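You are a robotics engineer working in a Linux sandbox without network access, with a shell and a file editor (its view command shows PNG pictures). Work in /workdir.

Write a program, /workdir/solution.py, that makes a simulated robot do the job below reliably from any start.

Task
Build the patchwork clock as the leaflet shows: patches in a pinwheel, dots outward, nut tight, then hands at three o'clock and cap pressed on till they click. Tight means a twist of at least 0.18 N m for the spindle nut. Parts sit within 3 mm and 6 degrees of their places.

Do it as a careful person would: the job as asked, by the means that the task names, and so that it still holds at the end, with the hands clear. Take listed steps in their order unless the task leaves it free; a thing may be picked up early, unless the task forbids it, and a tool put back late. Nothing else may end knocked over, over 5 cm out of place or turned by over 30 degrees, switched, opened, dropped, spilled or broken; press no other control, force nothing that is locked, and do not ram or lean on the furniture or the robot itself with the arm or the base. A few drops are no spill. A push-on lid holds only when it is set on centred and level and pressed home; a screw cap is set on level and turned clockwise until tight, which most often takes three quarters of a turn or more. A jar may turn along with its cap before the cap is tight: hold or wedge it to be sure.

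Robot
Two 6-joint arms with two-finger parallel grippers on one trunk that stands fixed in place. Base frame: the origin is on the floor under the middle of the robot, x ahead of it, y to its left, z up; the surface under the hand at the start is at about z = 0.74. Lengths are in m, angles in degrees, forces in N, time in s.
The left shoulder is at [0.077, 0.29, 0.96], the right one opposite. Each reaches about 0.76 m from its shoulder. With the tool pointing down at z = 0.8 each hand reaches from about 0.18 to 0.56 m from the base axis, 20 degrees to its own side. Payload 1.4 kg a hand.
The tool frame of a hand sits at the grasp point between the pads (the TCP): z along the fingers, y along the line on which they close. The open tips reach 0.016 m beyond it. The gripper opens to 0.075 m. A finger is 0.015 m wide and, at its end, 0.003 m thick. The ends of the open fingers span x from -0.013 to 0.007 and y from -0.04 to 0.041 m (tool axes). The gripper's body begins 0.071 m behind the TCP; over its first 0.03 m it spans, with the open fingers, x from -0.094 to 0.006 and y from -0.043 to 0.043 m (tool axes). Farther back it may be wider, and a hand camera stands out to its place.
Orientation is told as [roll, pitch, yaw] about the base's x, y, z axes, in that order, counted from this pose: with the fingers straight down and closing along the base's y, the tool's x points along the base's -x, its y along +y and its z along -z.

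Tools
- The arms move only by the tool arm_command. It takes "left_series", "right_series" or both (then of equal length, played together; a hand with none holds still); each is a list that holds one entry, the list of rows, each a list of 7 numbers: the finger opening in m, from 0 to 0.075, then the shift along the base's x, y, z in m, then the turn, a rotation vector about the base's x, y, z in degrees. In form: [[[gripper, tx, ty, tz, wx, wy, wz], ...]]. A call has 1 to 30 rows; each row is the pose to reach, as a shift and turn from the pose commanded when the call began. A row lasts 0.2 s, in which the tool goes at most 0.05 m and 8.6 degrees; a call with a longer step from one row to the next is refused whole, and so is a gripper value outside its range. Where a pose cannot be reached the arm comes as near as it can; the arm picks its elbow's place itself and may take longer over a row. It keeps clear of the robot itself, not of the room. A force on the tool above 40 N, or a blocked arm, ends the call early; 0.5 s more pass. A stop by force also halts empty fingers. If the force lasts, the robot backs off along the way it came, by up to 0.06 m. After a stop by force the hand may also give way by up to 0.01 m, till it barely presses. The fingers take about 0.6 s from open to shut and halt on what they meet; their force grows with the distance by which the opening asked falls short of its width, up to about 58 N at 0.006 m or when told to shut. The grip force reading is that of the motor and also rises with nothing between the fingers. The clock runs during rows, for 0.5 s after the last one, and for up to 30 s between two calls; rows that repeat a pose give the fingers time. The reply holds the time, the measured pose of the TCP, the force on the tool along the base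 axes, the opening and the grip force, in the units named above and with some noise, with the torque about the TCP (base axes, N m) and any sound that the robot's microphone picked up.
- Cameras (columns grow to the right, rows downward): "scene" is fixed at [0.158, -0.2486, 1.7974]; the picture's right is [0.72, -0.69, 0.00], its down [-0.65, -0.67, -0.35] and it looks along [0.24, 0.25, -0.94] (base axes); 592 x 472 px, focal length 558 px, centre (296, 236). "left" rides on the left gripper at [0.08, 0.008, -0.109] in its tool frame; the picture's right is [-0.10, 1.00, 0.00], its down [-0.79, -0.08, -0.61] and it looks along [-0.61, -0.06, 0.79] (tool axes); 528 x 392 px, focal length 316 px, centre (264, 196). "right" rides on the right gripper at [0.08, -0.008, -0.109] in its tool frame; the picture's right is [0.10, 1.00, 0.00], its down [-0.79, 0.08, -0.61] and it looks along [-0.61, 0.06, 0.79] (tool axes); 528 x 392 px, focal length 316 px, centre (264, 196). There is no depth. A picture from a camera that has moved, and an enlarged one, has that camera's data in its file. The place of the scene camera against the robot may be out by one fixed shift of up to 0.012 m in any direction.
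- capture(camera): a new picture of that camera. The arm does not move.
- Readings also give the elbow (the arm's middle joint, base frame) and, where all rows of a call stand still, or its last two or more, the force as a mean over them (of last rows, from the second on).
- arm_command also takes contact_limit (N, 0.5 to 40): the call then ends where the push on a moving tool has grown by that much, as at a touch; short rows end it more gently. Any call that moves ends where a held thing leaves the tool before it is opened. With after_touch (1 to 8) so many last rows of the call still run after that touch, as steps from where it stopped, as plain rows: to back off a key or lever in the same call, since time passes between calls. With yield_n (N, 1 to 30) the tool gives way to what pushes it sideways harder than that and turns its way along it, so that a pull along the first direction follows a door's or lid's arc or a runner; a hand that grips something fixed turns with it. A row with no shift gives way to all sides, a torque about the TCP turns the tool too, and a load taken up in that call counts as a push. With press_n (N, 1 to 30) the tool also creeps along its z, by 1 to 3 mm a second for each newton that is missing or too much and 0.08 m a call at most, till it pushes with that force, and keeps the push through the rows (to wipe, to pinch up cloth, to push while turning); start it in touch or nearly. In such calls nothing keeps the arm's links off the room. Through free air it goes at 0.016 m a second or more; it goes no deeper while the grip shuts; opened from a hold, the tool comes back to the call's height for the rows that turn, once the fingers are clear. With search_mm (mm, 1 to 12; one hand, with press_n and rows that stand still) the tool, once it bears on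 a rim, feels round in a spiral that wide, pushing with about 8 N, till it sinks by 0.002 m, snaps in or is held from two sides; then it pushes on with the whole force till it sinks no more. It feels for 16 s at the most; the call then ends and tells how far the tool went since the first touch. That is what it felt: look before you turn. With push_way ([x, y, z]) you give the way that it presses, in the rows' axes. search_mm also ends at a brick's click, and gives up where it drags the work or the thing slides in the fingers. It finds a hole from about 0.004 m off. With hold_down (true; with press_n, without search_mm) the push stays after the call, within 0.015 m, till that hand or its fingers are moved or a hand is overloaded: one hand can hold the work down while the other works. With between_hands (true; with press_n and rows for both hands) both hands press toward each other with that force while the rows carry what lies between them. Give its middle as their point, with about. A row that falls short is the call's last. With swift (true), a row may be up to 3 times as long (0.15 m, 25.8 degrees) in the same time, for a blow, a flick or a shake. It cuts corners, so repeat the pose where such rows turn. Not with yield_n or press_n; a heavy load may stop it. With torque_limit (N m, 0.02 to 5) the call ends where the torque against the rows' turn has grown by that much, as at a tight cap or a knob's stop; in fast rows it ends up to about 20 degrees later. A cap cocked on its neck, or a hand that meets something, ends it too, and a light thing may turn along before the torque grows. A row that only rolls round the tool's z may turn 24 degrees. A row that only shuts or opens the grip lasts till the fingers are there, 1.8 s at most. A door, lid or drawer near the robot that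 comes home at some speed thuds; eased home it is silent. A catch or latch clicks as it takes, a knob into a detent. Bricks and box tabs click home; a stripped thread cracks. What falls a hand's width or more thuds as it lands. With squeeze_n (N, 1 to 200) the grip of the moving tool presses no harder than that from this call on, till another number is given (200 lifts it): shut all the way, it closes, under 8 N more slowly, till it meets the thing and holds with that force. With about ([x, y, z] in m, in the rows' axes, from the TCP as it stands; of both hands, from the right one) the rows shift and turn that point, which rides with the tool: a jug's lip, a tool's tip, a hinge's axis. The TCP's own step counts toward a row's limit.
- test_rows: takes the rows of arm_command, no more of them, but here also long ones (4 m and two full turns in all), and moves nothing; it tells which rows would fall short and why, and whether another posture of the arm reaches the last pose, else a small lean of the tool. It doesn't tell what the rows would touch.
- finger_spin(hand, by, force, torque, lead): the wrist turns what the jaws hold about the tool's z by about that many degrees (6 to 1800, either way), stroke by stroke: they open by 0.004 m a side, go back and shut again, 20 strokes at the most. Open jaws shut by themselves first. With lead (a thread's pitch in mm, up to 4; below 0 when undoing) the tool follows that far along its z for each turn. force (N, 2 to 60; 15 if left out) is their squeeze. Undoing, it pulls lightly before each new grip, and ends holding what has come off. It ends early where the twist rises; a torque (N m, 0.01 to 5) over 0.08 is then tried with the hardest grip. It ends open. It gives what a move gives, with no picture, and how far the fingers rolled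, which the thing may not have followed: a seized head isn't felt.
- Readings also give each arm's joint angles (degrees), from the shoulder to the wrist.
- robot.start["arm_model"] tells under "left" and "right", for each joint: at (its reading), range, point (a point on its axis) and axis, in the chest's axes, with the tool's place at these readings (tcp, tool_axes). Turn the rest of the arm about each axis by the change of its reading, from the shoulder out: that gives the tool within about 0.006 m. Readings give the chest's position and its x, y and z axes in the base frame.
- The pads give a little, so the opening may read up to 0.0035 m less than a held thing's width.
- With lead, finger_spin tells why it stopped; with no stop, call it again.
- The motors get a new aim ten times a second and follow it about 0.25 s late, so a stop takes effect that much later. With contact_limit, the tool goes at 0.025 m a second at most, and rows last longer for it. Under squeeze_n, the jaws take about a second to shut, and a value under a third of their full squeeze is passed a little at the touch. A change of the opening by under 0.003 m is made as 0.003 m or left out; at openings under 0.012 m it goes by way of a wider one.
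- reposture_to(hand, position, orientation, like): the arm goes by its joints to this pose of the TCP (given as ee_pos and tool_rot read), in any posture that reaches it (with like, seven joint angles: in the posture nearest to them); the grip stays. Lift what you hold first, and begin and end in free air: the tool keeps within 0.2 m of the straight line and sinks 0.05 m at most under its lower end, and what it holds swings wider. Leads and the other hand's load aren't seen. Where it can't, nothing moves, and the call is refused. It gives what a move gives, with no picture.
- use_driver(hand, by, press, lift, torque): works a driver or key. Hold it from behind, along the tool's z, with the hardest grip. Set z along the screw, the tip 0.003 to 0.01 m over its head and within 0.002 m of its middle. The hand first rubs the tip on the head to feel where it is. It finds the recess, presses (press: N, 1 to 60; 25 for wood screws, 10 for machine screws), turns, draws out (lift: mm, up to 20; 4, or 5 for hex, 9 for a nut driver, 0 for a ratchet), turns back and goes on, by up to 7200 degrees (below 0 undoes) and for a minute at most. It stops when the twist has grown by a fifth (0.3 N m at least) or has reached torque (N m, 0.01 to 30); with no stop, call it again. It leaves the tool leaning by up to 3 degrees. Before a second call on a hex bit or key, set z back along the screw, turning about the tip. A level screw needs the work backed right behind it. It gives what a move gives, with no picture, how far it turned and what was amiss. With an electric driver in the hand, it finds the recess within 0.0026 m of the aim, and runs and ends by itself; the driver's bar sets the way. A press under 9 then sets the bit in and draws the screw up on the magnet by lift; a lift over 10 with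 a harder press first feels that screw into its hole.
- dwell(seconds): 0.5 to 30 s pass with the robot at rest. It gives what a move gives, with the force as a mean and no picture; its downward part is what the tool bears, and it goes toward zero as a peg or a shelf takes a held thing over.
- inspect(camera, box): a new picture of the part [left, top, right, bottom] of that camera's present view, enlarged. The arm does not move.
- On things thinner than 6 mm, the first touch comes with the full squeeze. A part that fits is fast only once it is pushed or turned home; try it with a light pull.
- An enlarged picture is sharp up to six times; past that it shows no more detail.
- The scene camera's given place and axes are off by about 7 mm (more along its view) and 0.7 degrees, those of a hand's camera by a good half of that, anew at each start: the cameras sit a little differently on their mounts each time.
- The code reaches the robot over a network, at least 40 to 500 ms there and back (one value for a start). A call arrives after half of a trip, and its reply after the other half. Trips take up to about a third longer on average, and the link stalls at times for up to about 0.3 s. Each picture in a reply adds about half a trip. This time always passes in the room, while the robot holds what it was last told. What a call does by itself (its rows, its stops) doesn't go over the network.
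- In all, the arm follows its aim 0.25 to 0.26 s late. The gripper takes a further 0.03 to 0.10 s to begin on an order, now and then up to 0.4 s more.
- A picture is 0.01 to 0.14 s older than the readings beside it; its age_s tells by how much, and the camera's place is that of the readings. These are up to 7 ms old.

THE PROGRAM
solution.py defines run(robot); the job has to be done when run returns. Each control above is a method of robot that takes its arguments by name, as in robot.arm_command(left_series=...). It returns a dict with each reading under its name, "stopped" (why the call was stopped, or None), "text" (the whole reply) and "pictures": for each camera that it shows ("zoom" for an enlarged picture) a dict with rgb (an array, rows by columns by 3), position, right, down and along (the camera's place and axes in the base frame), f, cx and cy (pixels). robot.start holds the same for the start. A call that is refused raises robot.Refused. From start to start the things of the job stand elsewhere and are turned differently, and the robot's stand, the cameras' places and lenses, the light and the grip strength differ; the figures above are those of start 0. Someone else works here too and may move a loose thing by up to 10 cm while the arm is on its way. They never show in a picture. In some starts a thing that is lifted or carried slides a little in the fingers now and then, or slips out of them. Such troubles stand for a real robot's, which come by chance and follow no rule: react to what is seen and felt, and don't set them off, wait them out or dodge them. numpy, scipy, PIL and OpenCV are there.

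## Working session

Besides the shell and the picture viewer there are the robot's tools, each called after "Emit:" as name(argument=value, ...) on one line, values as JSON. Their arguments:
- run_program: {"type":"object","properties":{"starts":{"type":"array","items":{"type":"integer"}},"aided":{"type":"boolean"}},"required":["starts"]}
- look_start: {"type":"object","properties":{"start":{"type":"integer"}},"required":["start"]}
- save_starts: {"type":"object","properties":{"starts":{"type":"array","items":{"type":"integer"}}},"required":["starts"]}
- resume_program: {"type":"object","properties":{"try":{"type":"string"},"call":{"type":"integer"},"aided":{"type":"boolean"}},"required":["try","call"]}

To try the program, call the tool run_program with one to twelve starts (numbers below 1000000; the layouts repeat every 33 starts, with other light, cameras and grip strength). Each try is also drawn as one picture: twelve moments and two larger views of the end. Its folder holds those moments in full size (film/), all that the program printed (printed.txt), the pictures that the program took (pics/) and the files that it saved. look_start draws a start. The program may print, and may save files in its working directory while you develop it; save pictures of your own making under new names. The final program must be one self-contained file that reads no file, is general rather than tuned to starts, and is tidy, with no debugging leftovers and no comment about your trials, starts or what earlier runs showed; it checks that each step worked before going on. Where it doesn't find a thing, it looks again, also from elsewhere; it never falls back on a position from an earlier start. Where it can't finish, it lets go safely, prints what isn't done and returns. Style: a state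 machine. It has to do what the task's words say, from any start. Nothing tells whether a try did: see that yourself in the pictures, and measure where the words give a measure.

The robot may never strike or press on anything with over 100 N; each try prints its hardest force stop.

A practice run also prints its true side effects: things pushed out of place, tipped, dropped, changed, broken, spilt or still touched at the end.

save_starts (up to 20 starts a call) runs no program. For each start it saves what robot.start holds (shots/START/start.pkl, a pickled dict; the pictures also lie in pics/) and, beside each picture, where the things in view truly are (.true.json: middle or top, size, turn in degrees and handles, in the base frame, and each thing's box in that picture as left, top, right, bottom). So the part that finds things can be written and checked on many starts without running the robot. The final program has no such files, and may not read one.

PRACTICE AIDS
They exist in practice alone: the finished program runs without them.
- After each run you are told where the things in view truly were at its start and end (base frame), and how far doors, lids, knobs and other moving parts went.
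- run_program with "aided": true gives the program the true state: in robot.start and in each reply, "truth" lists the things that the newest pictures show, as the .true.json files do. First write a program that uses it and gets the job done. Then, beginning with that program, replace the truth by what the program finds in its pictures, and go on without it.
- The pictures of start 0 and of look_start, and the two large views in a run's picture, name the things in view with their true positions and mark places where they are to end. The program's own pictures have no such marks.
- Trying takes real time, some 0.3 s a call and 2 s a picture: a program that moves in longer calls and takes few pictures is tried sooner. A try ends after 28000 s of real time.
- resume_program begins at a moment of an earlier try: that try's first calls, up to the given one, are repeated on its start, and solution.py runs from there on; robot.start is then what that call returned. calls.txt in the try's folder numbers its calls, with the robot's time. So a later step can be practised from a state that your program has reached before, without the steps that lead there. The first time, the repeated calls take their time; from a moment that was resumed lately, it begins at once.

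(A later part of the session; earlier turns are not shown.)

View /workdir/dev/m1.png

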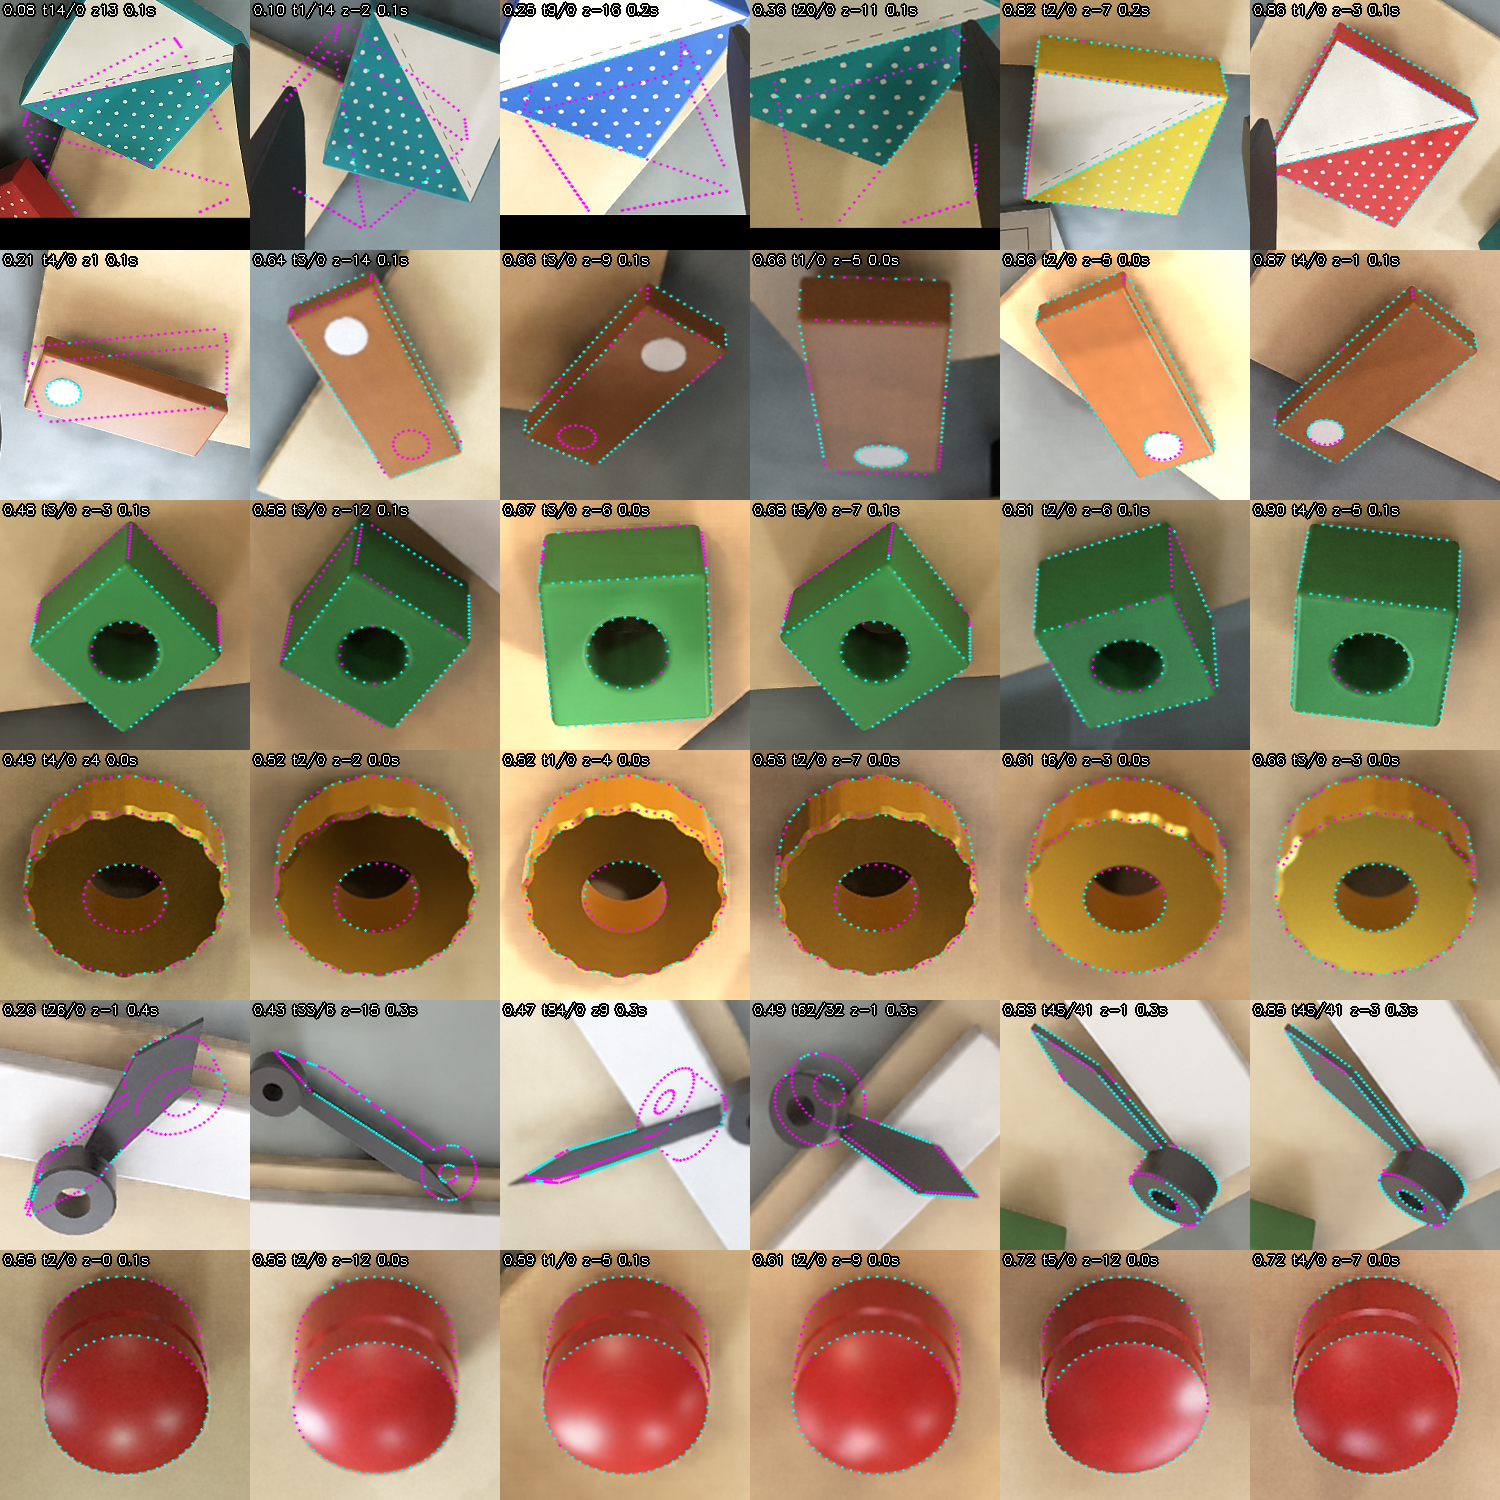

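```bash
cd /workdir && ls -la . src dev && cat src/a_geometry.py src/b_shapes.py
```

```text
.:
total 36
drwxr-xr-x  8 agent agent 4096 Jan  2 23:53 .
drwxr-xr-x 22 root  root  4096 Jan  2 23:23 ..
drwxr-xr-x  3 agent agent 4096 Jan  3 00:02 dev
drwxr-xr-x  2 agent agent 4096 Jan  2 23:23 pics
drwxr-xr-x 22 agent agent 4096 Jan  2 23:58 runs
drwxr-xr-x 35 agent agent 4096 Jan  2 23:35 shots
-rw-r--r--  1 agent agent 1905 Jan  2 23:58 solution.py
drwxr-xr-x  2 agent agent 4096 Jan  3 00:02 src
drwxr-xr-x  3 agent agent 4096 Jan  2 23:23 start0

dev:
total 165120
drwxr-xr-x 3 agent agent     4096 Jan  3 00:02 .
drwxr-xr-x 8 agent agent     4096 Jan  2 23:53 ..
drwxr-xr-x 2 agent agent     4096 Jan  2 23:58 __pycache__
-rw-r--r-- 1 agent agent     4623 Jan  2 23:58 base.py
-rw-r--r-- 1 agent agent 85470724 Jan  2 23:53 boardviews.pkl
-rw-r--r-- 1 agent agent     1355 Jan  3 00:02 dv.py
-rw-r--r-- 1 agent agent 75426906 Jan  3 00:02 fits.pkl
-rw-r--r-- 1 agent agent  2812480 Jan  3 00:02 m1.png
-rw-r--r-- 1 agent agent  2222976 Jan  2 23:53 m2.png
-rw-r--r-- 1 agent agent  3061635 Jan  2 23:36 m3.png
-rw-r--r-- 1 agent agent      523 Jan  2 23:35 mont.py
-rw-r--r-- 1 agent agent     1369 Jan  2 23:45 plot.py
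-rw-r--r-- 1 agent agent      182 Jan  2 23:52 show.py
-rw-r--r-- 1 agent agent      331 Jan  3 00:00 show2.py
-rw-r--r-- 1 agent agent      815 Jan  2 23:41 t1.py
-rw-r--r-- 1 agent agent      748 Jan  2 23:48 t2.py
-rw-r--r-- 1 agent agent     1661 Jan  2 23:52 t3.py
-rw-r--r-- 1 agent agent     1801 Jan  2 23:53 t4.py
-rw-r--r-- 1 agent agent     2404 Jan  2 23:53 t5.py
-rw-r--r-- 1 agent agent      579 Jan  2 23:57 t6.py
-rw-r--r-- 1 agent agent      809 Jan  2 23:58 t7.py
-rw-r--r-- 1 agent agent     1499 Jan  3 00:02 t8.py
-rw-r--r-- 1 agent agent     1454 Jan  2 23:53 vis.py

src:
total 36
drwxr-xr-x 2 agent agent  4096 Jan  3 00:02 .
drwxr-xr-x 8 agent agent  4096 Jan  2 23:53 ..
-rw-r--r-- 1 agent agent  4084 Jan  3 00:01 a_geometry.py
-rw-r--r-- 1 agent agent  8887 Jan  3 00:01 b_shapes.py
-rw-r--r-- 1 agent agent 12098 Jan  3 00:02 c_vision.py
"""Builds the patchwork clock with two soft arms, guided by their hand cameras.

Lengths are in millimetres and angles in degrees; metres appear only in the calls to the robot.
A pose is a 4 x 4 matrix.
"""
import itertools
import math

import cv2
import numpy as np
from scipy.spatial import ConvexHull

cv2.setNumThreads(1)

# ---------------------------------------------------------------- geometry

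X, Y, Z = np.eye(3)
DOWN = np.diag([-1.0, 1.0, -1.0])
DEG = math.pi / 180
norm = np.linalg.norm


def unit(v):
    return v / np.maximum(norm(v, axis=-1, keepdims=True), 1e-12)


def rx(a):
    c, s = math.cos(a * DEG), math.sin(a * DEG)
    return np.array([[1, 0, 0], [0, c, -s], [0, s, c]])


def ry(a):
    c, s = math.cos(a * DEG), math.sin(a * DEG)
    return np.array([[c, 0, s], [0, 1, 0], [-s, 0, c]])


def rz(a):
    c, s = math.cos(a * DEG), math.sin(a * DEG)
    return np.array([[c, -s, 0], [s, c, 0], [0, 0, 1]])


def turn(vector):
    return cv2.Rodrigues(np.asarray(vector, float) * DEG)[0]


def turn_vector(R):
    v = np.array([R[2, 1] - R[1, 2], R[0, 2] - R[2, 0], R[1, 0] - R[0, 1]]) / 2
    sine, cosine = norm(v), (np.trace(R) - 1) / 2
    if cosine < -0.99:
        return cv2.Rodrigues(np.ascontiguousarray(R))[0].ravel() / DEG
    return v * (math.atan2(sine, cosine) / max(sine, 1e-12) / DEG)


def turn_onto(a, b):
    """The shortest turn that takes direction a to direction b."""
    return turn(unit(np.cross(a, b) + 1e-11 * X) * angle(a, b))


def angle(a, b):
    return math.atan2(norm(np.cross(a, b)), np.dot(a, b)) / DEG


def wrap(a, period=360):
    return (a + period / 2) % period - period / 2


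def pose(R=np.eye(3), p=(0, 0, 0)):
    T = np.eye(4)
    T[:3, :3], T[:3, 3] = R, p
    return T


def inv(T):
    return pose(T[:3, :3].T, -T[:3, :3].T @ T[:3, 3])


def apply(T, points):
    return np.asarray(points) @ T[:3, :3].T + T[:3, 3]


def shifted(T, shift):
    return pose(T[:3, :3], T[:3, 3] + shift)


def stepped(T, step):
    """T shifted by step[:3] and turned about its own origin by step[3:]."""
    return pose(turn(step[3:]) @ T[:3, :3], T[:3, 3] + step[:3])


def step_between(A, B):
    return np.r_[B[:3, 3] - A[:3, 3], turn_vector(B[:3, :3] @ A[:3, :3].T)]


def tilt_of(T):
    return angle(T[:3, 2], Z)


def yaw_of(T):
    return math.atan2(T[1, 0] - T[0, 1], T[0, 0] + T[1, 1]) / DEG


def levelled(T):
    return pose(rz(yaw_of(T)), T[:3, 3])


def rectangle(half_x, half_y, x=0.0, y=0.0):
    return np.array([(1, 1), (-1, 1), (-1, -1), (1, -1)]) * (half_x, half_y) + (x, y)


def circle(radius, count=20, x=0.0, y=0.0):
    a = (np.arange(count) + 0.5) * 2 * math.pi / count
    return np.c_[np.cos(a), np.sin(a)] * radius + (x, y)


def at_height(outline, z):
    return np.c_[outline, np.full(len(outline), float(z))]


class Hull:
    """A convex body."""

    def __init__(self, corners, planes=None):
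        self.corners = np.asarray(corners, float)
        if planes is None:
            planes = np.unique(ConvexHull(self.corners).equations.round(5), axis=0)
        self.planes = planes

    @classmethod
    def prism(cls, outline, bottom, top):
        return cls(np.r_[at_height(outline, bottom), at_height(outline, top)])

    def moved(self, T):
        return Hull(apply(T, self.corners), self.planes @ inv(T))

    def distance(self, points):
        """A lower bound of each point's distance, negative inside."""
        return (points @ self.planes[:, :3].T + self.planes[:, 3]).max(-1)

    def entry(self, rays, margin=0.0):
        """How far from the origin each unit ray enters the body; infinite for a miss."""
        slope = rays @ self.planes[:, :3].T
        reach = (margin - self.planes[:, 3]) / np.where(np.abs(slope) < 1e-9, 1e-9, slope)
        enter = np.where(slope < 0, reach, 0).max(1)
        leave = np.where(slope >= 0, reach, np.inf).min(1)
        return np.where(enter < leave, enter, np.inf)


def first_hit(hulls, rays, margin=0.0):
    hit = np.full(len(rays), np.inf)
    for hull in hulls:
        hit = np.minimum(hit, hull.entry(rays, margin))
    return hit
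from a_geometry import *  #DEV


# ---------------------------------------------------------------- what the things look like

OUTLINE, CREASE, LIGHT_INSIDE, DARK_INSIDE = range(4)
BODY, LIGHT, OTHER = 1, 2, 3


class Shape:
    """A rigid thing: convex pieces, marks on its faces and points along its edges."""

    def __init__(self, colour, spacing=2.0):
        self.colour, self.spacing = colour, spacing
        self.pieces, self.labels, self.marks, self.drums = [], [], [], []
        self.edges = np.zeros((0, 16))

    @property
    def corners(self):
        return np.vstack([piece.corners for piece in self.pieces])

    def hulls(self, T):
        return [piece.moved(T) for piece in self.pieces]

    def _add(self, points, tangent, normal_a, normal_b, rounding, kind, weight):
        vectors = np.broadcast_arrays(points, tangent, normal_a, normal_b)
        numbers = np.tile([rounding, kind, weight, len(self.pieces) - 1], (len(points), 1))
        self.edges = np.vstack([self.edges, np.hstack([*vectors, numbers])])

    def _line(self, a, b, *rest):
        count = max(1, int(norm(b - a) / self.spacing))
        share = (np.arange(count)[:, None] + 1) / (count + 1)
        self._add(a + (b - a) * share, unit(b - a), *rest)

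    def bulk(self, outline, bottom, top, label=OTHER):
        self.pieces.append(Hull.prism(outline, bottom, top))
        self.labels.append(label)
        return self

    def block(self, outline, bottom, top, rounding, foot_weight=1.0):
        """An upright convex prism with rounded edges; the outline runs anticlockwise."""
        self.bulk(outline, bottom, top, BODY)
        corners = at_height(outline, 0)
        out = np.cross(unit(np.roll(corners, -1, 0) - corners), Z)
        before = np.roll(out, 1, 0)
        corners -= rounding * (out + before) / (1 + (out * before).sum(1))[:, None]
        low, high = Z * (bottom + rounding), Z * (top - rounding)
        for a, b, side, last in zip(corners, np.roll(corners, -1, 0), out, before):
            self._line(a + high, b + high, side, Z, rounding, OUTLINE, 1)
            self._line(a + low, b + low, side, -Z, rounding, OUTLINE, foot_weight)
            if top - bottom > 2 * self.spacing:
                self._line(a + low, a + high, side, last, rounding, OUTLINE, foot_weight)
        return self

    def rim(self, radius, z, slope_a, slope_b, rounding, weight=1.0):
        """A circular edge between two faces whose normals rise by the two slopes."""
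        out = at_height(circle(1, int(2 * math.pi * radius / self.spacing)), 0)
        a, b = (out * math.cos(s * DEG) + Z * math.sin(s * DEG) for s in (slope_a, slope_b))
        self._add(out * radius + Z * z, np.cross(Z, out), a, b, rounding, OUTLINE, weight)
        return self

    def drum(self, radius, bottom, top, rounding):
        self.bulk(circle(radius), bottom, top, BODY)
        self.rim(radius - rounding, top - rounding, 0, 90, rounding)
        self.rim(radius - rounding, bottom + rounding, 0, -90, rounding)
        self.drums.append((radius, bottom + rounding, top - rounding, len(self.pieces) - 1))
        return self

    def mark(self, outline, z, kind, weight=1.0, facing=1):
        """A print or an opening on a level face; the outline runs anticlockwise."""
        corners = at_height(outline, z)
        for a, b in zip(corners, np.roll(corners, -1, 0)):
            self._line(a, b, np.cross(unit(b - a), Z), Z * facing, 0, kind, weight)
        self.marks.append((corners, Z * facing, LIGHT if kind == LIGHT_INSIDE else OTHER))
        return self

    def visible_edges(self, T):
        """Points, tangents, outward directions, kinds and weights seen by a camera at the origin."""
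        eye = inv(T)[:3, 3]
        point, tangent, a, b = (self.edges[:, i:i + 3] for i in range(0, 12, 3))
        rounding, kind, weight, owner = self.edges[:, 12:].T
        sight = unit(eye - point)
        front_a, front_b = (a * sight).sum(1), (b * sight).sum(1)
        solid = kind == OUTLINE
        crease = solid & (np.minimum(front_a, front_b) > 0.15)
        keep = np.where(solid, crease | (front_a * front_b < 0), front_b > 0.15)
        across = unit(np.cross(tangent, sight))
        across *= np.sign((across * (a + b)).sum(1))[:, None]
        out = np.where(crease[:, None], unit(a + b), np.where(solid[:, None], across, a))
        rows = [np.c_[point + out * rounding[:, None], tangent, out, np.where(crease, CREASE, kind),
                      np.where(crease, 0.4, 1) * weight, owner][keep]]
        for radius, bottom, top, piece in self.drums:
            if norm(eye[:2]) > 1.5 * radius:
                for side in (-1, 1):
                    out = rz(side * math.acos(radius / norm(eye[:2])) / DEG) @ unit(eye * (1, 1, 0))
                    rows.append([[*(out * radius + Z * z), *Z, *out, OUTLINE, 1, piece]
                                 for z in np.linspace(bottom, top, 7)[1:-1]])
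        rows = np.vstack(rows)
        point = apply(T, rows[:, :3])
        keep = rows[:, 10] > 0
        if len(self.pieces) > 1:
            rays, distance = unit(point), norm(point, axis=1)
            for i, hull in enumerate(self.hulls(T)):
                hit = np.where(rows[:, 11] == i, np.inf, hull.entry(rays, 0.2))
                keep &= hit > distance
                if self.labels[i] == BODY:
                    keep &= np.isinf(hit) | (rows[:, 9] != OUTLINE)
        rows, R = rows[keep], T[:3, :3]
        return point[keep], rows[:, 3:6] @ R.T, rows[:, 6:9] @ R.T, rows[:, 9], rows[:, 10]


def patch_shape(colour, half=28.0, top=18.0, rounding=0.8, print_half=27.4, print_top=18.1):
    """The cream half lies on the side of +y and -x."""
    cream = np.array([(1, 1), (-1, 1), (-1, -1)]) * print_half
    shape = Shape(colour, 2.5).bulk(rectangle(14.5, 14.5), -6, 0)
    return shape.block(rectangle(half, half), 0, top, rounding).mark(cream, print_top, LIGHT_INSIDE)


def strip_shape(half_x=28.0, half_y=11.5, top=8.0, rounding=0.8, dot=5.0, dot_x=19.0, dot_z=8.2):
    shape = Shape("brown").bulk(rectangle(14.5, 5.5), -6, 0)
    shape.block(rectangle(half_x, half_y), 0, top, rounding)
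    return shape.mark(circle(dot, 20, dot_x), dot_z, LIGHT_INSIDE)


def square_shape(half=11.5, top=18.0, rounding=0.8, hole=5.7):
    shape = Shape("green", 1.3).block(rectangle(half, half), 0, top, rounding)
    return shape.mark(circle(hole), top, DARK_INSIDE, 0.6).mark(circle(hole), 0, DARK_INSIDE, 0.6, -1)


def nut_shape(radius=12.6, top=9.0, rounding=0.6, hole=5.2):
    shape = Shape("brass", 1.0).drum(radius, 0, top, rounding)
    return shape.mark(circle(hole, 30), top, DARK_INSIDE).mark(circle(hole, 30), 0, DARK_INSIDE, 1, -1)


def cap_shape(radius=7.0, top=11.0, rounding=0.7):
    shape = Shape("red", 0.7).drum(radius, 0, top, rounding)
    return shape.mark(circle(1.9, 12), 0, DARK_INSIDE, 1, -1)


def hand_shape(radius=9.0, hole=3.7, root=3.0, widest=31.0, width=7.0, tip=46.0, top=9.0, rounding=0.5,
               low=0.0, high=1.8):
    blade = [(7, root), (7, -root), (widest, -width), (tip, 0), (widest, width)]
    shape = Shape("black", 1.0).block(np.array(blade), low, high, 0).drum(radius, 0, top, rounding)
    return shape.mark(circle(hole), top, CREASE, 0.6).mark(circle(hole), 0, CREASE, 0.6, -1)


def clock_shape(half=82.0, top=4.0, bottom=-12.0, rounding=0.8, dot=2.3, dot_z=4.2, dot_at=76.0, pitch=40.2,
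                wide=15.0, narrow=6.0):
    """The origin is at the spindle's foot, and x points to twelve o'clock."""
    shape = Shape("wood", 5.0).bulk(rectangle(12, 15, 94), -12, -6)
    shape.bulk(circle(5, 8), 0, 31).bulk(circle(3.5, 8), 31, 57)
    shape.block(rectangle(half, half), bottom, top, rounding, 0.3)
    for quarter in range(4):
        R = rz(90 * quarter)[:2, :2].T
        shape.mark(rectangle(wide, wide, pitch, pitch) @ R, 0, DARK_INSIDE, 0.8)
        shape.mark(rectangle(wide, narrow, pitch) @ R, 0, DARK_INSIDE, 0.8)
        for side in (-1, 1):
            shape.mark(circle(dot, 10, dot_at, side * dot_at / math.sqrt(3)) @ R, dot_z, DARK_INSIDE, 2)
    return shape


# Height along the tool's z, rear edge along its x and thickness, for sections through a finger.
FINGER_SECTIONS = [(15.8, -4.5, 2.8), (8.5, -9.3, 4.5), (-6, -22, 8.4), (-19, -34, 14.5),
                   (-30, -45, 22), (-42, -63, 33), (-48, -88, 41), (-71, -90, 41)]
FINGER_FRONT = 6.5


def finger_hulls(side):
    rings = [[(x, side * y, z) for x in (rear, FINGER_FRONT) for y in (0, thick)]
             for z, rear, thick in FINGER_SECTIONS]
    return [Hull(a + b) for a, b in zip(rings, rings[1:])]


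FINGERS = {side: finger_hulls(side) for side in (-1, 1)}
PALM = Hull.prism(rectangle(50, 48, -44), -90, -57)


def gripper_hulls(opening, T=np.eye(4)):
    return [PALM.moved(T)] + [hull.moved(T @ pose(p=Y * side * opening / 2))
                              for side in (-1, 1) for hull in FINGERS[side]]
```

```bash
cd /workdir && cat src/c_vision.py dev/base.py dev/dv.py
```

```text
from b_shapes import *  #DEV


# ---------------------------------------------------------------- seeing

# Range of hue, weights of log red, green and blue that give the strength, and its least value.
COLOURS = {
    "red": ((-25, 10), (1, -1, 0), 0.45),
    "brown": ((8, 31), (2, -2, 0), 0.5),
    "brass": ((22, 60), (0.4, 0.4, -0.8), 0.5),
    "yellow": ((38, 64), (0, 1, -1), 0.5),
    "green": ((95, 157), (-1, 1, 0), 0.25),
    "teal": ((158, 200), (-1, 1, 0), 0.35),
    "blue": ((205, 245), (-1, 0, 1), 0.45),
}
BLACKEST_OTHER = 0.62


def sample(image, pixels):
    pixels = pixels.astype(np.float32)
    return cv2.remap(image, pixels[..., 0], pixels[..., 1], cv2.INTER_LINEAR, borderMode=cv2.BORDER_REPLICATE)


class View:
    """A picture, the camera's pose in the room, and the bodies that hide things from it."""

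    def __init__(self, picture, camera, blockers=()):
        self.rgb = np.ascontiguousarray(picture["rgb"], np.uint8)
        self.image = cv2.GaussianBlur(self.rgb.astype(np.float32), (0, 0), 0.8)
        self.f, self.centre = picture["f"], np.array([picture["cx"], picture["cy"]]) - 0.5
        self.size = np.array(self.rgb.shape[1::-1])
        self.camera, self.blockers = camera, list(blockers)
        self._strengths = {}

    def project(self, points):
        return self.f * points[..., :2] / np.maximum(points[..., 2:], 1.0) + self.centre

    def rays(self, pixels):
        flat = (np.asarray(pixels, float) - self.centre) / self.f
        return unit(np.concatenate([flat, np.ones_like(flat[..., :1])], -1))

    def on_level(self, pixels, z):
        """Where the pixels' rays meet the level z of the room."""
        rays, eye = self.rays(pixels) @ self.camera[:3, :3].T, self.camera[:3, 3]
        return eye + rays * (z - eye[2]) / np.minimum(rays[..., 2:], -1e-3)

    def contains(self, pixels, margin=4):
        return ((pixels > margin) & (pixels < self.size - 1 - margin)).all(-1)

    def strength(self, colour):
        """How strongly each pixel shows a colour, and the least that a thing of that colour shows."""
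        if colour not in self._strengths:
            if colour in COLOURS:
                (low, high), weights, least = COLOURS[colour]
                hue = cv2.cvtColor(self.image, cv2.COLOR_RGB2HSV)[..., 0]
                gate = np.clip(((high - low) / 2 + 3 - np.abs(wrap(hue - (low + high) / 2))) / 3, 0, 1)
                value = gate * cv2.transform(cv2.log(self.image + 10), np.array([weights], np.float32))
            elif colour == "black":
                value, least = -cv2.log((cv2.max(self.image[..., 0], self.image[..., 1]) + 10) / 265), BLACKEST_OTHER
            else:
                value, least = cv2.log((self.image[..., 2 if colour == "white" else 0] + 10) / 265), -1.6
            self._strengths[colour] = value, least
        return self._strengths[colour]

    def paint(self, canvas, corners, value, origin=(0, 0), scale=1.0):
        pixels = np.clip((self.project(corners) - origin) * scale, -2e4, 2e4)
        cv2.fillConvexPoly(canvas, cv2.convexHull(np.rint(pixels * 8).astype(np.int32)), value, shift=3)

    def hidden(self):
        if "hidden" not in self._strengths:
            mask = np.zeros(self.rgb.shape[:2], np.uint8)
            for hull in self.blockers:
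                self.paint(mask, hull.corners, 1)
            self._strengths["hidden"] = cv2.dilate(mask, np.ones((int(self.f / 70) | 1,) * 2, np.uint8)) > 0
        return self._strengths["hidden"]

    def draw(self, shape, T, origin, scale, size):
        """A small picture of the labels that the shape would show."""
        canvas, eye = np.zeros((size, size), np.uint8), inv(T)[:3, 3]
        order = range(len(shape.pieces))
        for i in order if eye[2] > 0 else reversed(order):
            self.paint(canvas, apply(T, shape.pieces[i].corners), shape.labels[i], origin, scale)
        for corners, normal, label in shape.marks:
            if label == LIGHT and (eye - corners[0]) @ normal > 0:
                self.paint(canvas, apply(T, corners), label, origin, scale)
        return canvas


class Edges:
    """The edges of a shape at a pose, each matched to the likeliest edge of the picture near it."""

    def __init__(self, view, shape, T, reach):
        points, tangent, out, kind, weight = shape.visible_edges(T)
        pixels = view.project(points)
        rays, distance = unit(points), norm(points, axis=1)
        hit = first_hit(view.blockers, rays, 0.5)
        keep = view.contains(pixels) & (hit > distance)
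        if shape.colour == "black":
            kind = np.where(np.isfinite(hit), CREASE, kind)
        self.share_seen = weight[keep].sum() / max(weight.sum(), 1e-9)
        self.points, self.pixels, self.kind, self.weight = points[keep], pixels[keep], kind[keep], weight[keep]
        along = unit(view.project(self.points + 0.1 * tangent[keep]) - self.pixels)
        self.normal = along[:, ::-1] * (1, -1)
        outward = view.project(self.points + 0.1 * out[keep]) - self.pixels
        self.normal *= np.where((self.normal * outward).sum(1) < 0, -1, 1)[:, None]
        self.offset, self.quality = np.zeros((2, len(self.points)))
        if len(self.points):
            self._match(view, shape.colour, along, reach)

    def _match(self, view, colour, along, reach):
        window = int(np.clip(reach / 2.5, 3, 8))
        steps = np.arange(-reach - window, reach + window + 1)
        line = self.pixels[:, None] + steps[:, None] * self.normal[:, None]
        profile = sum(sample(view.image, line + k * along[:, None]) for k in (-1.2, 0, 1.2)) / 3
        slope = norm(np.gradient(profile, axis=1), axis=2)
        middle = np.arange(window, len(steps) - window)

        def sides(values):
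            total = np.cumsum(np.pad(values, ((0, 0), (1, 0))), axis=1)
            return ((total[:, middle] - total[:, middle - window]) / window,
                    (total[:, middle + window + 1] - total[:, middle + 1]) / window)

        strength, least = view.strength(colour)
        inner, outer = sides(sample(strength, line))
        light_in, light_out = sides(np.log(profile.min(2) + 10))
        peak, kind = slope[:, middle], self.kind[:, None]
        own = np.clip((inner - least) / 0.15 + 1, 0, 1)
        contrast = np.select(
            [kind == OUTLINE, kind == LIGHT_INSIDE, kind == DARK_INSIDE],
            [own * (inner - outer), light_in - light_out, light_out - light_in],
            own * (outer > least - 0.1) * 4 * peak / (norm(profile[:, middle], axis=2) + 15))
        quality = np.tanh(np.maximum(contrast, 0) / 0.25) * np.clip((peak - 1.0) / 3, 0, 1)
        quality *= (peak >= slope[:, middle - 1]) & (peak > slope[:, middle + 1])
        best = (quality * np.sqrt(peak) * np.exp(-(steps[middle] / reach) ** 2)).argmax(1)
        rows, at = np.arange(len(best)), middle[best]
        before, here, after = (slope[rows, at + k] for k in (-1, 0, 1))
        self.offset = steps[at] + np.clip((after - before) / np.maximum(4 * here - 2 * (before + after), 1e-6), -1, 1)
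        self.quality = quality[rows, best]

    def jacobian(self, view, origin):
        """Pixels of offset for each millimetre and degree of a step of the pose."""
        depth = self.points[:, 2:]
        shift = np.c_[self.normal, -(self.normal * self.points[:, :2] / depth).sum(1)] * view.f / depth
        return np.c_[shift, np.cross(self.points - origin, shift) * DEG]

    def score(self, tolerance):
        weight = self.weight * np.where(self.kind == CREASE, 0.4, 1)
        found = np.minimum(self.quality / 0.25, 1) * np.exp(-(self.offset / tolerance) ** 2 / 2)
        return (weight * found).sum() / (weight.sum() + 2)


class Fit:
    """The pose of a shape in a camera's frame, refined on the edges of the picture."""

    def __init__(self, view, shape, T, slack, spread=(30, 30), prior=None):
        """Searches up to slack millimetres from T; spread is how far it may be from the prior."""
        self.view, self.shape = view, shape
        prior = T if prior is None else prior
        scale = view.f / max(T[2, 3], 30)
        stiffness = np.diag(np.repeat(spread, 3) ** -2.0) if np.ndim(spread) == 1 else spread
        reach, self.noise = min(slack * scale, 45), 0.35 + 0.05 * scale
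        last = max(3, int(3 * self.noise))
        reaches = []
        while reach > last:
            reaches.append(int(reach))
            reach *= 0.7
        for reach in reaches + [last] * 3:
            edges = Edges(view, shape, T, reach)
            J, pull, step = edges.jacobian(view, T[:3, 3]), step_between(T, prior), np.zeros(6)
            for width in np.geomspace(reach * 0.6, max(reach / 6, self.noise), 4):
                weight = edges.weight * edges.quality / (1 + ((edges.offset - J @ step) / width / 1.5) ** 2) ** 2
                weighted = J.T * weight / (2 * width) ** 2
                self.information = weighted @ J
                step = np.linalg.solve(self.information + stiffness, weighted @ edges.offset + stiffness @ pull)
            T = stepped(T, step / max(1, norm(step[3:]) / 10))
        self.T, self.edges = T, Edges(view, shape, T, last)
        self.score, self.share_seen = self.edges.score(1.5 * self.noise), self.edges.share_seen

    @property
    def in_room(self):
        return self.view.camera @ self.T


def blobs(view, colour, level, smallest, largest):
    """The masks of the sharply bounded spots of a colour, of a size in mm2 at a level of the room."""
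    strength, least = view.strength(colour)
    sharpness = cv2.morphologyEx(strength, cv2.MORPH_GRADIENT, np.ones((3, 3), np.uint8))
    found = []
    for threshold in least + np.arange(0, 1.5 if colour == "black" else 0.75, 0.12):
        mask = ((strength > threshold) & ~view.hidden()).astype(np.uint8)
        for contour in cv2.findContours(mask, cv2.RETR_LIST, cv2.CHAIN_APPROX_NONE)[0]:
            area = -cv2.contourArea(contour, True)
            if area < 12:
                continue
            rim = contour[:, 0]
            depth = apply(inv(view.camera), view.on_level(rim.mean(0), level))[2]
            if smallest < area * (depth / view.f) ** 2 < largest:
                found.append((np.percentile(sharpness[rim[:, 1], rim[:, 0]], [15, 50]).sum() * area ** 0.25, contour))
    kept = []
    for _, contour in sorted(found, key=lambda entry: -entry[0]):
        mask = cv2.drawContours(np.zeros(strength.shape, np.uint8), [contour], 0, 1, -1)
        if all(cv2.countNonZero(mask & other) < 0.6 * cv2.countNonZero(mask | other) for other in kept):
            kept.append(mask)
    return kept


def blob_middle(mask):
    moments = cv2.moments(mask, True)
    return np.array([moments["m10"], moments["m01"]]) / max(moments["m00"], 1), moments["m00"]


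def guesses(view, shape, mask, level, rotations):
    """Poses in the camera's frame whose outline covers a spot, the best first, with their overlap."""
    size, centre = 64, shape.corners.mean(0)
    middle, area = blob_middle(mask)
    place = apply(inv(view.camera), view.on_level(middle, level))
    scale = size * place[2] / (view.f * 1.7 * norm(np.ptp(shape.corners, axis=0)))
    origin = middle - size / 2 / scale
    crop = np.c_[np.eye(2), -origin] * scale
    spot = cv2.warpAffine(mask * 255, crop, (size, size)) > 100
    seen = cv2.warpAffine((~view.hidden()).astype(np.uint8), crop, (size, size)) > 0
    spot = cv2.dilate(spot.astype(np.uint8), np.ones((2, 2), np.uint8)) > 0
    found = []
    for R in rotations:
        R = view.camera[:3, :3].T @ R
        T = pose(R, place - R @ centre)
        for visible in (True, seen):
            drawn_middle, drawn_area = blob_middle(((view.draw(shape, T, origin, scale, size) == BODY) & visible)
                                                   .astype(np.uint8))
            if drawn_area:
                T = shifted(T, np.r_[(size / 2 - drawn_middle) / scale * place[2] / view.f, 0])
        drawn = (view.draw(shape, T, origin, scale, size) == BODY) & seen
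        found.append(((drawn & spot).sum() / max((drawn | spot).sum(), 1), T))
    return sorted(found, key=lambda entry: -entry[0])
import numpy as np, pickle, time
from scipy.spatial.transform import Rotation as Rot
R_DOWN=np.diag([-1.,1.,-1.])
def pose(R,p):
    T=np.eye(4);T[:3,:3]=R;T[:3,3]=p;return T
def inv(T):
    R=T[:3,:3].T;return pose(R,-R@T[:3,3])
def rpy(r): return Rot.from_euler('xyz',r,degrees=True).as_matrix()@R_DOWN
def to_rpy(R): return Rot.from_matrix(R@R_DOWN.T).as_euler('xyz',degrees=True)
def rv(v): return Rot.from_rotvec(v).as_matrix()
def rlog(R): return Rot.from_matrix(R).as_rotvec()
def tool(r,h): return pose(rpy(r[h+'_tool_rot']),r[h+'_ee_pos'])
def campose(p):
    R=np.array([p['right'],p['down'],p['along']]).T
    u,_,v=np.linalg.svd(R);return pose(u@v,p['position'])
class Bot:
    def __init__(s,robot):
        s.robot=robot;s.r=robot.start;s.cmd={h:tool(s.r,h) for h in('left','right')};s.g={h:0.075 for h in s.cmd};s.log=[]
    def move(s,h,T,g=None,hold=0,step=0.04,**kw):
        if g is not None:s.g[h]=g
        A=s.cmd[h];d=T[:3,3]-A[:3,3];w=np.degrees(rlog(T[:3,:3]@A[:3,:3].T))
        n=max(1,int(np.ceil(max(np.linalg.norm(d)/step,np.linalg.norm(w)/8))))
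        rows=[[s.g[h],*map(float,d*k/n),*map(float,w*k/n)] for k in list(range(1,n+1))+[n]*hold]
        s.r=s.robot.arm_command(**{h+'_series':[rows]},**kw);s.cmd[h]=T.copy()
        return s.r
    def shot(s,cam,box=None,tag=''):
        r=s.robot.capture(camera=cam) if box is None else s.robot.inspect(camera=cam,box=[int(b) for b in box])
        p=dict(r['pictures'][cam if box is None else 'zoom'])
        p.update(cam=cam,tag=tag,box=box,r={k:v for k,v in s.r.items() if k not in('pictures',)},truth=r.get('truth'),cmd={k:v.copy() for k,v in s.cmd.items()})
        s.log.append(p);return p
    def save(s): pickle.dump(s.log,open('log.pkl','wb'))
def rx(a): return rv([np.radians(a),0,0])
def ry(a): return rv([0,np.radians(a),0])
def rz(a): return rv([0,0,np.radians(a)])
SIDE={'left':1,'right':-1}
def canon(h,q):
    s=SIDE[h];return np.array([-s*q[0],q[1],q[3],q[4],s*(q[5]-90),s*q[6]])
def fk(h,a):
    R1=rz(a[0]);R2=R1@ry(a[1]);R3=R2@ry(a[2]-90);R4=R3@ry(a[3]-90);R=R4@rx(a[4])@rz(a[5])@R_DOWN
    p=np.array([0.06,0.3*SIDE[h],0.96])+R1@[0.02,0,0]+R2@[0,0,0.264]+R3@[0.245,0,0.06]+R4@[0,0,-0.074]+R@[0.044,0,0.1663]
    return pose(R,p)
def ik(h,T):
    R=T[:3,:3];W=T[:3,3]-R@[0.044,0,0.1663]-[0.06,0.3*SIDE[h],0.96]
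    a1=np.degrees(np.arctan2(W[1],W[0]));M=rz(-a1)@R@R_DOWN
    pit,a5,a6=Rot.from_matrix(M).as_euler('YXZ',degrees=True)
    P=rz(-a1)@W-ry(pit)@[0,0,-0.074]-[0.02,0,0];D=np.hypot(P[0],P[2]);L1=0.264;L2=np.hypot(.245,.06)
    c=(L1*L1+D*D-L2*L2)/(2*L1*D)
    if c>1: return None
    a2=np.degrees(np.arctan2(P[0],P[2])-np.arccos(c))
    e=np.degrees(np.arccos((D*D-L1*L1-L2*L2)/(2*L1*L2)));a3=e+np.degrees(np.arctan2(.06,.245))
    return np.array([a1,a2,a3,pit+180-a2-a3,a5,a6])
def jac(h,a):
    T=fk(h,a);J=[]
    for i in range(6):
        U=fk(h,a+np.eye(6)[i]*1e-3);J.append(np.r_[(U[:3,3]-T[:3,3])*1e3,np.degrees(rlog(U[:3,:3]@T[:3,:3].T))]/1e-3)
    return np.array(J).T
def joints(r,h):
    a=canon(h,r[h+'_joint angles']);T=fk(h,a);U=tool(r,h)
    e=np.r_[(U[:3,3]-T[:3,3])*1e3,np.degrees(rlog(U[:3,:3]@T[:3,:3].T))]
    return a+np.linalg.lstsq(np.vstack([jac(h,a),np.eye(6)]),np.r_[e,np.zeros(6)],rcond=None)[0]
def path(s,h,Ts,g=None,**kw):
    if g is not None:s.g[h]=g
    A=s.cmd[h]
    rows=[[s.g[h],*map(float,T[:3,3]-A[:3,3]),*map(float,np.degrees(rlog(T[:3,:3]@A[:3,:3].T)))] for T in Ts]
    s.r=s.robot.arm_command(**{h+'_series':[rows]},**kw);s.cmd[h]=Ts[-1].copy();return s.r
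Bot.path=path
def repost(s,h,T):
    s.r=s.robot.reposture_to(hand=h,position=list(map(float,T[:3,3])),orientation=list(map(float,to_rpy(T[:3,:3]))));s.cmd[h]=T.copy()
Bot.repost=repost
def zoom_at(s,h,P,size,tag=''):
    p=s.robot.start['pictures'][h]
    C=campose(p) if h=='scene' else tool(s.r,h)@inv(tool(s.robot.start,h))@campose(p)
    x=inv(C)@np.r_[P,1];u=p['f']*x[:2]/x[2]+[p['cx'],p['cy']];w=max(p['cx']/6,p['f']*size/x[2]/2);hh=w*p['cy']/p['cx']
    u=np.clip(u,[w,hh],[2*p['cx']-w,2*p['cy']-hh])
    return s.shot(h,[u[0]-w,u[1]-hh,u[0]+w,u[1]+hh],tag)
Bot.zoom_at=zoom_at
def okq(a): return a is not None and abs(a[3])<85 and a[2]>30 and abs(a[5])<114 and abs(a[4])<80
DB=np.array([0.5,1.6,0.9,1.0,1.0,0.9])
def jmove(b,h,a1,hold=1):
    a0=ik(h,b.cmd[h]);n=1;a2=a1+np.sign(a1-a0)*DB
    while True:
        Ts=[fk(h,a0+(a2-a0)*k/n) for k in range(n+1)]
        if all(np.linalg.norm(A[:3,3]-B[:3,3])<0.045 and np.degrees(np.linalg.norm(rlog(A[:3,:3]@B[:3,:3].T)))<7.5 for A,B in zip(Ts,Ts[1:])):break
        n+=1
    Ts=Ts[1:]+[Ts[-1]]*hold+[fk(h,a1)]
    while Ts: b.path(h,Ts[:12]);Ts=Ts[12:]
import os
os.environ['OPENBLAS_NUM_THREADS']='1';os.environ['OMP_NUM_THREADS']='1'
import sys,pickle,glob,time
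sys.path.insert(0,'/workdir/src')
from c_vision import *
from plot import *
np.set_printoptions(precision=2,suppress=True,linewidth=200)
def campose(p):
    R=np.array([p['right'],p['down'],p['along']]).T
    u,_,v=np.linalg.svd(R);return pose(u@v,np.array(p['position'])*1000)
def toolp(r,h):
    a,b,c=r[h+'_tool_rot'];return pose(rz(c)@ry(b)@rx(a)@DOWN,np.array(r[h+'_ee_pos'])*1000)
def mkview(p):
    C=campose(p);h=p['cam']
    return View(p,C,gripper_hulls(p['r'][h+'_grip_width']*1000,inv(C)@toolp(p['r'],h)))
def overlay(fit,size=300,text='',gain=1,e=None):
    v=fit.view;e=e or fit.edges
    if len(e.pixels)==0: return cv2.resize(v.rgb,(size,size))
    lo,hi=e.pixels.min(0),e.pixels.max(0);c=(lo+hi)/2;s=size/((hi-lo).max()*1.2+8);o=c-size/2/s
    im=cv2.warpAffine(v.rgb,np.c_[np.eye(2),-o]*s,(size,size),flags=cv2.INTER_CUBIC)
    if gain!=1: im=(255*(im/255.)**gain).astype(np.uint8)
    for u,q,d in zip((e.pixels-o)*s,e.quality,e.offset):
        cv2.circle(im,tuple(int(x) for x in np.rint(u*8)),6,(0,255,255) if q>.15 and abs(d)<1.5*fit.noise else (255,0,255),-1,cv2.LINE_AA,3)
    cv2.putText(im,f'{fit.score:.2f} '+text,(3,14),0,.45,(0,0,0),3);cv2.putText(im,f'{fit.score:.2f} '+text,(3,14),0,.45,(255,255,255));return im
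```

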